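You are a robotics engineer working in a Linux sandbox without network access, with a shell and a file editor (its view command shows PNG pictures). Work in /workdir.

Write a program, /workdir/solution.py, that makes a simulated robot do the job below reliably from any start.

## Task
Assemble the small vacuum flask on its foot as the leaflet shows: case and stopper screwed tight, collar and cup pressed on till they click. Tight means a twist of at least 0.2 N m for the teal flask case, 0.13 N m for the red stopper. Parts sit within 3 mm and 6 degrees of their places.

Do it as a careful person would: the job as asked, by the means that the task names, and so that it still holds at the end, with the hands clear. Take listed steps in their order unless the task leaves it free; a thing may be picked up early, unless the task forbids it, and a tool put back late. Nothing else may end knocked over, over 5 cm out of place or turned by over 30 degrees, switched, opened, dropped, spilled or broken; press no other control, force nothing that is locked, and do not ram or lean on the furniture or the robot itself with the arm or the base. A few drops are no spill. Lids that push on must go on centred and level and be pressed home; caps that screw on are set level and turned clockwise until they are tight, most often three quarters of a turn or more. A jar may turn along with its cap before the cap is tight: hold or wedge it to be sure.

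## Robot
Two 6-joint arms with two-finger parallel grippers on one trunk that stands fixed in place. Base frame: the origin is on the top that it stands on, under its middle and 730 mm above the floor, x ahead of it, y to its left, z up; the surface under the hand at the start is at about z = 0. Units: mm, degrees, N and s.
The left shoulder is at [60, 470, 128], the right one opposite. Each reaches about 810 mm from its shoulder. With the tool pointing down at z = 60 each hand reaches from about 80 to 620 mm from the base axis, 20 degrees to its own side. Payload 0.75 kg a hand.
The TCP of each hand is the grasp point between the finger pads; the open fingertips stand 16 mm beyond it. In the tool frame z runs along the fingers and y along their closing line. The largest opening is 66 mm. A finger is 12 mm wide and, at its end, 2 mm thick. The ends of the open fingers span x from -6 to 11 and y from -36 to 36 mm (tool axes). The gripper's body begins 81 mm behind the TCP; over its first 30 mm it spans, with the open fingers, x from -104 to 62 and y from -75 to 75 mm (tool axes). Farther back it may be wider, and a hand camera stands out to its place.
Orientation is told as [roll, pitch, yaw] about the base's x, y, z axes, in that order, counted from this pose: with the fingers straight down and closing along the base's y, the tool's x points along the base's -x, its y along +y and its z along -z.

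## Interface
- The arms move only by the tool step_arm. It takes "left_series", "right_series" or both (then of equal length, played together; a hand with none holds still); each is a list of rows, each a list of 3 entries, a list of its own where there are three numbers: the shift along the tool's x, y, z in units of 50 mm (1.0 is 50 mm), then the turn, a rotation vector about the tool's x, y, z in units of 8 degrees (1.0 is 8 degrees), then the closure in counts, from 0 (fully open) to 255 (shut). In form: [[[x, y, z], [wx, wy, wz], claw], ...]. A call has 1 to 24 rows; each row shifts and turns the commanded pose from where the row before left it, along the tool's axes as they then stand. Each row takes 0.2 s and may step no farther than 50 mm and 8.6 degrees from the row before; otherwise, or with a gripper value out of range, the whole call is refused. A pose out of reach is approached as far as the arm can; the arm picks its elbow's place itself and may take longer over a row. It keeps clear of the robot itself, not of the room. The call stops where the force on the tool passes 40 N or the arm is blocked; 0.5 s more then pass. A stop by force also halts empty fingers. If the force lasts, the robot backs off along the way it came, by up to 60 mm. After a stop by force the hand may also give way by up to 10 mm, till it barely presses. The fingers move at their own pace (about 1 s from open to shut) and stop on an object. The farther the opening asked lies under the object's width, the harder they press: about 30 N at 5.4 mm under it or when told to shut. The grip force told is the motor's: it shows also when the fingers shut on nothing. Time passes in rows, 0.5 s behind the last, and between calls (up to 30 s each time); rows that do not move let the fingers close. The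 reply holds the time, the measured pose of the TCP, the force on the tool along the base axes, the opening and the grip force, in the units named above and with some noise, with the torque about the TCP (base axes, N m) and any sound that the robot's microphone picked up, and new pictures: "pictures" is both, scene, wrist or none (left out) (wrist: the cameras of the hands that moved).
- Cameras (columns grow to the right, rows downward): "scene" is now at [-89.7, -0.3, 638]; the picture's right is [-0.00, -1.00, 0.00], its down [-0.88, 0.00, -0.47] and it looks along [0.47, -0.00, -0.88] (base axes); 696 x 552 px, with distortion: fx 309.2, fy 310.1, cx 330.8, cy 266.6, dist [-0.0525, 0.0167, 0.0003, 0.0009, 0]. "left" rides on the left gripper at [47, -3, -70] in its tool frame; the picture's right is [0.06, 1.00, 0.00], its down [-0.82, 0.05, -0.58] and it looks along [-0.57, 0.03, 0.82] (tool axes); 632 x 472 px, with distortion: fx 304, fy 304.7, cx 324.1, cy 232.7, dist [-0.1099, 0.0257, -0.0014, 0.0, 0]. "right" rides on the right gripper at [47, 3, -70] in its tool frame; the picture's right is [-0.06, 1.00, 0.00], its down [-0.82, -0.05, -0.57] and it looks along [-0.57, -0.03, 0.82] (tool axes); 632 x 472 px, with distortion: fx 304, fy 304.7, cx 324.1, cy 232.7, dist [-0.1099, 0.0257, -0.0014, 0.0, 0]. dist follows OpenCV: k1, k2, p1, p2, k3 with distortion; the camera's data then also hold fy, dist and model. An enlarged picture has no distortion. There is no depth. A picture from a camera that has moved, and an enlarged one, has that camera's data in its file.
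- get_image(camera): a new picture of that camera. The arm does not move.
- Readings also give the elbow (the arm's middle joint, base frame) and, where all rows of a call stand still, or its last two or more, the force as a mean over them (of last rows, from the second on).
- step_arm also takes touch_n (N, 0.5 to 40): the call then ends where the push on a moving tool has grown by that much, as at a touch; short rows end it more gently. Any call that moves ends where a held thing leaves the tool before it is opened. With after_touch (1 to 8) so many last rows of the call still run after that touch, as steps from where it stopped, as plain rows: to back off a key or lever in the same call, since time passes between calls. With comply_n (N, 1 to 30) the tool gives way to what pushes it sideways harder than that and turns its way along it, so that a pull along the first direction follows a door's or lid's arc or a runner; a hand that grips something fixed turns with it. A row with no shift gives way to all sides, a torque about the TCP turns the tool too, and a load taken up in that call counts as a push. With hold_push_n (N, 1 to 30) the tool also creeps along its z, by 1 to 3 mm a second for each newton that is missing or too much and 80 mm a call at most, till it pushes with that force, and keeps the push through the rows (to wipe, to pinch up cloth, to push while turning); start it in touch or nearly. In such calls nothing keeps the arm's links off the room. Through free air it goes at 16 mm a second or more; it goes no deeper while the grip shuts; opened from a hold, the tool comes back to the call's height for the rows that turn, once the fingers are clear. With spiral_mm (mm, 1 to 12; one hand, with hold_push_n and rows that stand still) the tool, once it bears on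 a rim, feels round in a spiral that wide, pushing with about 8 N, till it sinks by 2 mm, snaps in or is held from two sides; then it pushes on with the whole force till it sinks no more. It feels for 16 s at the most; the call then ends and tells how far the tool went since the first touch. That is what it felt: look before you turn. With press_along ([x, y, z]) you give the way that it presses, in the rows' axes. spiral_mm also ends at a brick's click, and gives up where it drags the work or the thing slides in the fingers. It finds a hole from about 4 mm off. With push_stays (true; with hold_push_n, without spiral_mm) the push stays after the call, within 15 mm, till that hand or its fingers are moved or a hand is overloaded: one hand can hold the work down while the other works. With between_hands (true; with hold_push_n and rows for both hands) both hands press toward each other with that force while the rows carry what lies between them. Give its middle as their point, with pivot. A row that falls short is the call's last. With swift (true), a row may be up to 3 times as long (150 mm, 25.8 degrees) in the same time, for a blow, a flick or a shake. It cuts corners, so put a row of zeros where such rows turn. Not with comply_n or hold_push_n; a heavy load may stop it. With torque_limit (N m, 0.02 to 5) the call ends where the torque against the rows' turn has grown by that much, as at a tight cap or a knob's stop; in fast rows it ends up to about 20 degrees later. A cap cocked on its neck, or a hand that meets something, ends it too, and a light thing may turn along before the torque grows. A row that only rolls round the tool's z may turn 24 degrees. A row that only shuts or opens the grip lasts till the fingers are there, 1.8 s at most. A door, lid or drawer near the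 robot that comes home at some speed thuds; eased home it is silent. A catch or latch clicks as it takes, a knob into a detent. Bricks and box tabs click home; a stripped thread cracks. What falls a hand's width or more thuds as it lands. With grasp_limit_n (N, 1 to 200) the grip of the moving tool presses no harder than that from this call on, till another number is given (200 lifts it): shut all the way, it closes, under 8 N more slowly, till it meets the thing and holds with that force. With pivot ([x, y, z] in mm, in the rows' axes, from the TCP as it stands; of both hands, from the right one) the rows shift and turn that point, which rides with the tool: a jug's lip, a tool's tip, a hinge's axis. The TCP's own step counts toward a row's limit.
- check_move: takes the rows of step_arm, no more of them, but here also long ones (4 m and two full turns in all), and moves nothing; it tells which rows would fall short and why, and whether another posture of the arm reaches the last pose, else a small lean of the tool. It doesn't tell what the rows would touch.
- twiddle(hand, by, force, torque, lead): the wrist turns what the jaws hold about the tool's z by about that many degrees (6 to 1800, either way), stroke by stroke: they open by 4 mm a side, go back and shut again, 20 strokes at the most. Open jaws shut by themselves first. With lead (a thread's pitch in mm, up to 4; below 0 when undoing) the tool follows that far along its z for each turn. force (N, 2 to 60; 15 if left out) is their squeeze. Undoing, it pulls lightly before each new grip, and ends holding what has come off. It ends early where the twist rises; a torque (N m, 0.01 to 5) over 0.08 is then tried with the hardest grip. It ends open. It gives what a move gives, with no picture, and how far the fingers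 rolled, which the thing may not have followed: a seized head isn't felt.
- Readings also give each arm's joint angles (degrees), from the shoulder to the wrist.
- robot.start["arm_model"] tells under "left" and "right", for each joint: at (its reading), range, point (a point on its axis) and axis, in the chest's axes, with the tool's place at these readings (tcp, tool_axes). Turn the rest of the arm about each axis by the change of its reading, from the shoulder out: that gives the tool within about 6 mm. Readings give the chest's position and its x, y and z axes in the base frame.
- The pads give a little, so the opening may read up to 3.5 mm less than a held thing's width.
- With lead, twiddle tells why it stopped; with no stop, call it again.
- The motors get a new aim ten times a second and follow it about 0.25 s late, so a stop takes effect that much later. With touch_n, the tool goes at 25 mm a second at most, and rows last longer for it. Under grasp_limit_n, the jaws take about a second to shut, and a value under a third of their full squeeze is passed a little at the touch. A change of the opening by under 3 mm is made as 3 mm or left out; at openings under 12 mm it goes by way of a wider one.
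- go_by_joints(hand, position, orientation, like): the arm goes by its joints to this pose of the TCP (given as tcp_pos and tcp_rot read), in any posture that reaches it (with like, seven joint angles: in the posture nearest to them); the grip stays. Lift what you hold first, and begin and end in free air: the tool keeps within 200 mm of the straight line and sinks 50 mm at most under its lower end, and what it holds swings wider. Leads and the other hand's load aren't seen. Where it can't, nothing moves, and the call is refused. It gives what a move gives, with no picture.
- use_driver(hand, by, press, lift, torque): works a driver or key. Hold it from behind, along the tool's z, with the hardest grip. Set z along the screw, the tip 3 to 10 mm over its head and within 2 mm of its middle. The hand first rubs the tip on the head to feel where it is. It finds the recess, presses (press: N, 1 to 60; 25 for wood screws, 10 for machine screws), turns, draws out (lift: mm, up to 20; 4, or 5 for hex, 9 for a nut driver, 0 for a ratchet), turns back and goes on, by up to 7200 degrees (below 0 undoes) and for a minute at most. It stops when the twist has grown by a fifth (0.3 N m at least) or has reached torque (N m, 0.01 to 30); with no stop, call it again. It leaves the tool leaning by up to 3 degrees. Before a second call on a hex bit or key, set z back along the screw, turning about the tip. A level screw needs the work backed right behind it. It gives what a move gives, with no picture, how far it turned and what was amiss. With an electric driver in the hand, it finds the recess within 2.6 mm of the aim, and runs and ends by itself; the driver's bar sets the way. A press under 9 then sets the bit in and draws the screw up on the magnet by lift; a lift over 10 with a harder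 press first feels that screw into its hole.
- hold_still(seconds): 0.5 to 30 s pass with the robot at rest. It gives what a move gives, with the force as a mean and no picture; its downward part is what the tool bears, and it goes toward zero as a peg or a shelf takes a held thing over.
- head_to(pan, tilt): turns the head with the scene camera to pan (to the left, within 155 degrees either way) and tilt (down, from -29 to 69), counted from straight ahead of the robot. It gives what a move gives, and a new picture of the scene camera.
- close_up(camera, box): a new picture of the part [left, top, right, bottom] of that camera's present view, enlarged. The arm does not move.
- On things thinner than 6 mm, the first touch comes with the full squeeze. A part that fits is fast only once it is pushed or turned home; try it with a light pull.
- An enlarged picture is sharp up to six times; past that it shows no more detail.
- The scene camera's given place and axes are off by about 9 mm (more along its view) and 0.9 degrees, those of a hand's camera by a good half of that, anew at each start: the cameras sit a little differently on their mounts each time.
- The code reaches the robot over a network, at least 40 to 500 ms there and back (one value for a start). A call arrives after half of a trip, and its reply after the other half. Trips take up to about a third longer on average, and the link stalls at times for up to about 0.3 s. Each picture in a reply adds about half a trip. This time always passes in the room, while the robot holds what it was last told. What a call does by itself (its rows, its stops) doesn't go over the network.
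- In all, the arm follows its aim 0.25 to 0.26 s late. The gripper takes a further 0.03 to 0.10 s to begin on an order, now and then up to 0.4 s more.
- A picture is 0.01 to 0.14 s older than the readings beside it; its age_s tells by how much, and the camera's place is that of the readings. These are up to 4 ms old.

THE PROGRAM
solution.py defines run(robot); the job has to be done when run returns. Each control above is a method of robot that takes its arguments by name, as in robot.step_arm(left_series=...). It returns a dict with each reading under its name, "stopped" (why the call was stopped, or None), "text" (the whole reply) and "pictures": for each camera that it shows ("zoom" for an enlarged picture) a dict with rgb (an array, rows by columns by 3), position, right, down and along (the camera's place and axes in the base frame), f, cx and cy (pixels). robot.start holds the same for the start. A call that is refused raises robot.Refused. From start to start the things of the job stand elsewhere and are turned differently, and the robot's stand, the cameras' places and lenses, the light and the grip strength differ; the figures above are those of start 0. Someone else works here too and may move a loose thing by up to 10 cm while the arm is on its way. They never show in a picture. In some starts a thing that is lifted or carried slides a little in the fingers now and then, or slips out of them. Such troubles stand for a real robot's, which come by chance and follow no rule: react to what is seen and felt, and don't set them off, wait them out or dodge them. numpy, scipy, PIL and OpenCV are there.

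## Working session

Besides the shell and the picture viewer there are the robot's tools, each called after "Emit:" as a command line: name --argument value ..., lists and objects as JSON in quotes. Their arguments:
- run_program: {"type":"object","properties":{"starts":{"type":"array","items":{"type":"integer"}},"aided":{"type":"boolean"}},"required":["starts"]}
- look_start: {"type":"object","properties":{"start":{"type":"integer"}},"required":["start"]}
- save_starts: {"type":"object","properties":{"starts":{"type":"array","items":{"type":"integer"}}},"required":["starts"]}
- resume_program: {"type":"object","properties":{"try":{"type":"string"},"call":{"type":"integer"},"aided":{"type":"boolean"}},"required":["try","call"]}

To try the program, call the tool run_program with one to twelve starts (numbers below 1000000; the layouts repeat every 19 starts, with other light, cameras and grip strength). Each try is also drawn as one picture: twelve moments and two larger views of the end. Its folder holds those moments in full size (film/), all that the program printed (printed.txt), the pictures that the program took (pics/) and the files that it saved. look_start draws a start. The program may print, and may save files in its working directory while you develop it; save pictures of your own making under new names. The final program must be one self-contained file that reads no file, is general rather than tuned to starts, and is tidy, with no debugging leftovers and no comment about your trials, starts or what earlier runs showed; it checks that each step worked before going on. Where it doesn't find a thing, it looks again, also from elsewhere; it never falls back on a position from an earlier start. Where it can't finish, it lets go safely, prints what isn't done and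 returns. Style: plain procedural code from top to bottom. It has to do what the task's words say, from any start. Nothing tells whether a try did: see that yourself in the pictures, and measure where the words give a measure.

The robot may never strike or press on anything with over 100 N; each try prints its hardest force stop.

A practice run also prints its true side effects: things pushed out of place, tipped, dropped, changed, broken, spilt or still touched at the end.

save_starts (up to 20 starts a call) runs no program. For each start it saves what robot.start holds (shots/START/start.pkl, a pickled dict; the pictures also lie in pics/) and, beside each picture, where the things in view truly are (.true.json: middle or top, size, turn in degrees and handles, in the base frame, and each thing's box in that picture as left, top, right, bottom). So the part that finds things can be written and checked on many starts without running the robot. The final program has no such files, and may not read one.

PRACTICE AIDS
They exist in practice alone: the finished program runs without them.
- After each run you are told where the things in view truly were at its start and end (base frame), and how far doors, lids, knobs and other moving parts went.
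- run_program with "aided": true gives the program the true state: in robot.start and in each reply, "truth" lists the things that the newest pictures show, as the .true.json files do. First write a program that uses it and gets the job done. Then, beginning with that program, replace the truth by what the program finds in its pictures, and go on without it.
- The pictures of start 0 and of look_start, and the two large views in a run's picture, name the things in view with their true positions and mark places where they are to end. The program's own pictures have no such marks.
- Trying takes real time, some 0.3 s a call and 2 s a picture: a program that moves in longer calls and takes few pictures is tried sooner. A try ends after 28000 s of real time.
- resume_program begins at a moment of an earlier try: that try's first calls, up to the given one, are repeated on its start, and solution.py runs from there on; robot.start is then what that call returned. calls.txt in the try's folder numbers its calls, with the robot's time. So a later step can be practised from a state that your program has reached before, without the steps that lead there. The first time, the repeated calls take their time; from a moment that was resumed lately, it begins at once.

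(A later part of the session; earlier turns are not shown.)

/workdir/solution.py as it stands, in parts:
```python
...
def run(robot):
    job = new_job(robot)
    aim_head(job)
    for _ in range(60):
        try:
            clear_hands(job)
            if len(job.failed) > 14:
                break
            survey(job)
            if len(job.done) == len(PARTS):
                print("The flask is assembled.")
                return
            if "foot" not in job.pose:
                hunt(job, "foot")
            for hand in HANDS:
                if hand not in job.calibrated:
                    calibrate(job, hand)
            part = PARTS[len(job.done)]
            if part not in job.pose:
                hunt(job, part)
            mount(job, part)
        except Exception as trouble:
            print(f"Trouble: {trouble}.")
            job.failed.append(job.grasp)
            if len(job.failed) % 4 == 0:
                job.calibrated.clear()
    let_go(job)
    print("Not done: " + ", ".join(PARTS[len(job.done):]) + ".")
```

View /tmp/seal151.png

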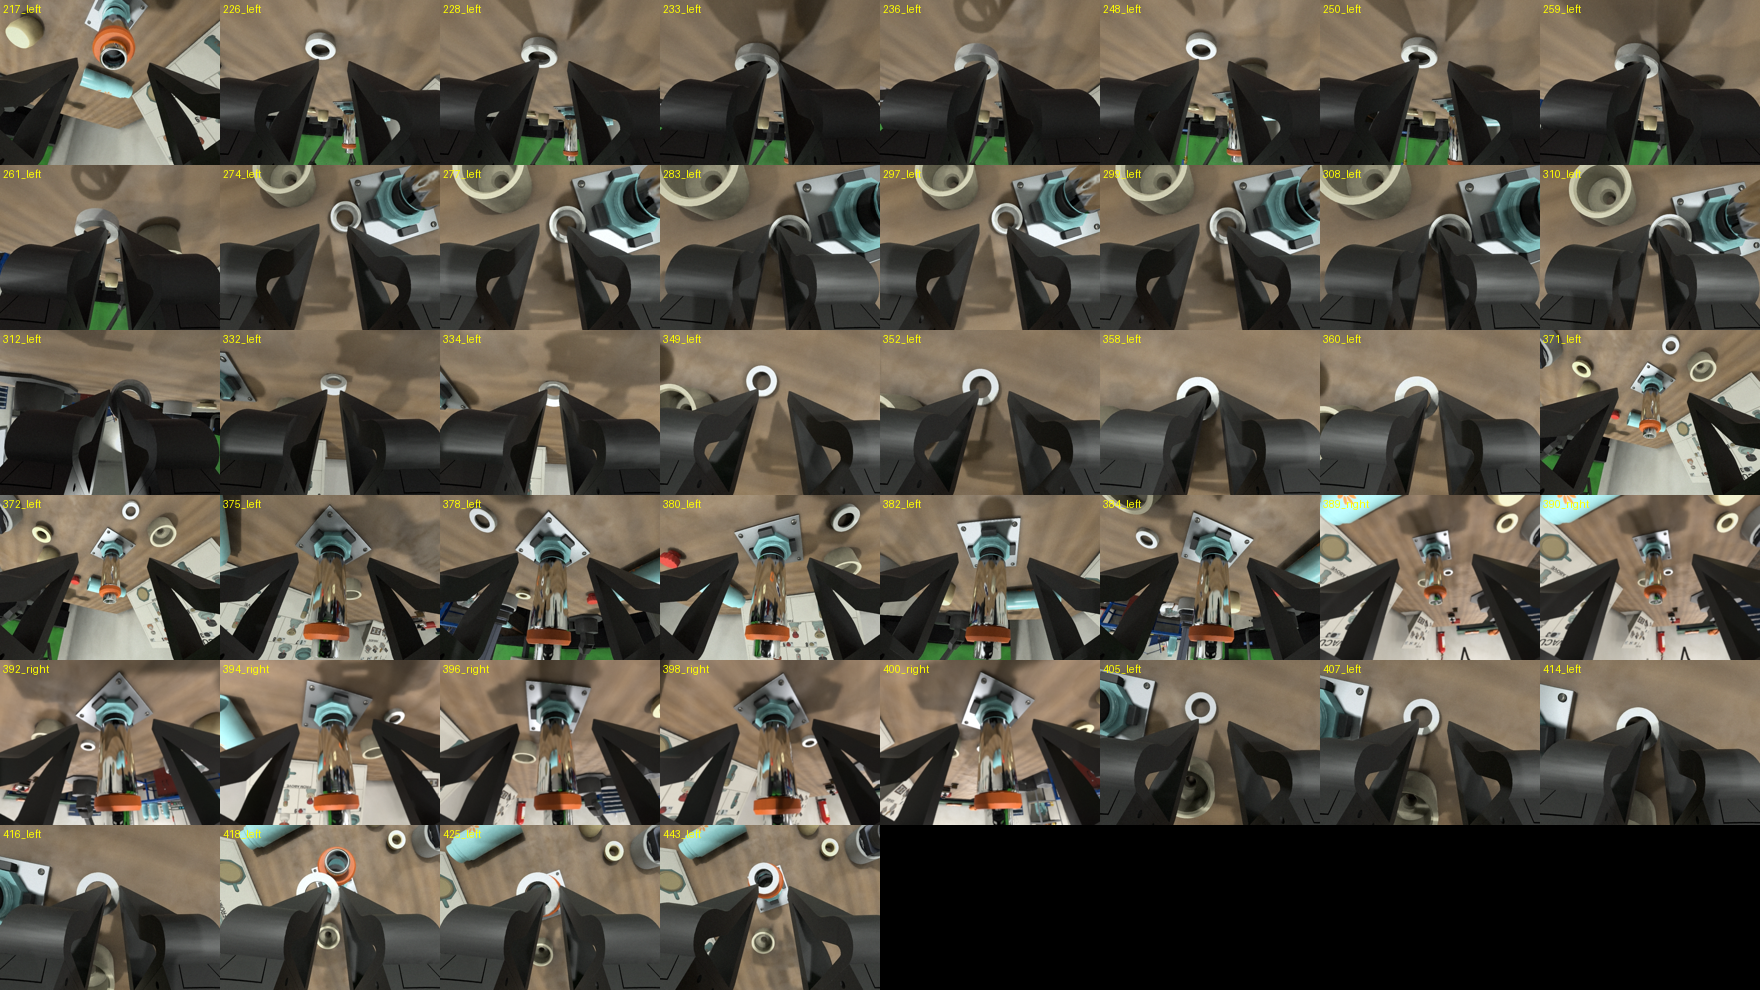

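```bash
cd /workdir && md5sum solution.py runs/075_start*/solution.py runs/077_start*/solution.py | cut -c1-32 | sort | uniq -c
for d in runs/075_* runs/077_*; do echo "$(basename $d): $(grep -v '^The flask is assembled' $d/printed.txt | sort | uniq -c | sed 's/Trouble: //; s/  */ /g' | tr '\n' '|' | cut -c1-330)"; done
echo slips: $(cat runs/075_*/printed.txt runs/077_*/printed.txt | grep -c "slipped out") in $(grep -l "slipped out" runs/075_*/printed.txt runs/077_*/printed.txt | wc -l) tries
grep -n "open(\|truth\|pickle\|imwrite\|\.save" solution.py
```

```text
     25 3b17293bb2b9a2f0e59bdcf22d6c076b
075_start128:  1 the collar slipped out of the fingers.| 1 the liner is not where it was.| 1 the stopper is not where it was.| 1 the stopper slipped out of the fingers.|
075_start129:  1 the cushion is not where it was.|
075_start130:  1 the case can't be brought to its seat as it is held.|
075_start131: 
075_start132:  1 Not done: collar, stopper, cup.| 6 the collar can't be brought to its seat from how it lies.| 2 the collar is nowhere to be seen.| 1 the collar slipped out of the fingers.|
075_start133:  1 the ring is not where it was.|
075_start134:  1 the ring is not where it was.|
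075_start135:  1 the cup slipped out of the fingers.| 1 the liner is not where it was.|
075_start136: 
075_start137: 
075_start138: 
075_start139: 
077_start140: 
077_start141: 
077_start142:  1 the cup slipped out of the fingers.| 1 the cushion is not where it was.|
077_start143:  1 the stopper slipped out of the fingers.|
077_start144:  1 the seal is not where it was.|
077_start145:  1 the stopper slipped out of the fingers.|
077_start146:  1 the liner sits askew.|
077_start147:  2 the cup can't be brought to its seat from how it lies.| 1 the ring is not where it was.|
077_start148: 
077_start149:  1 the ring is not where it was.|
077_start150: 
077_start151:  1 the cushion is not where it was.| 4 the seal slipped out of the fingers.|
slips: 11 in 7 tries
```

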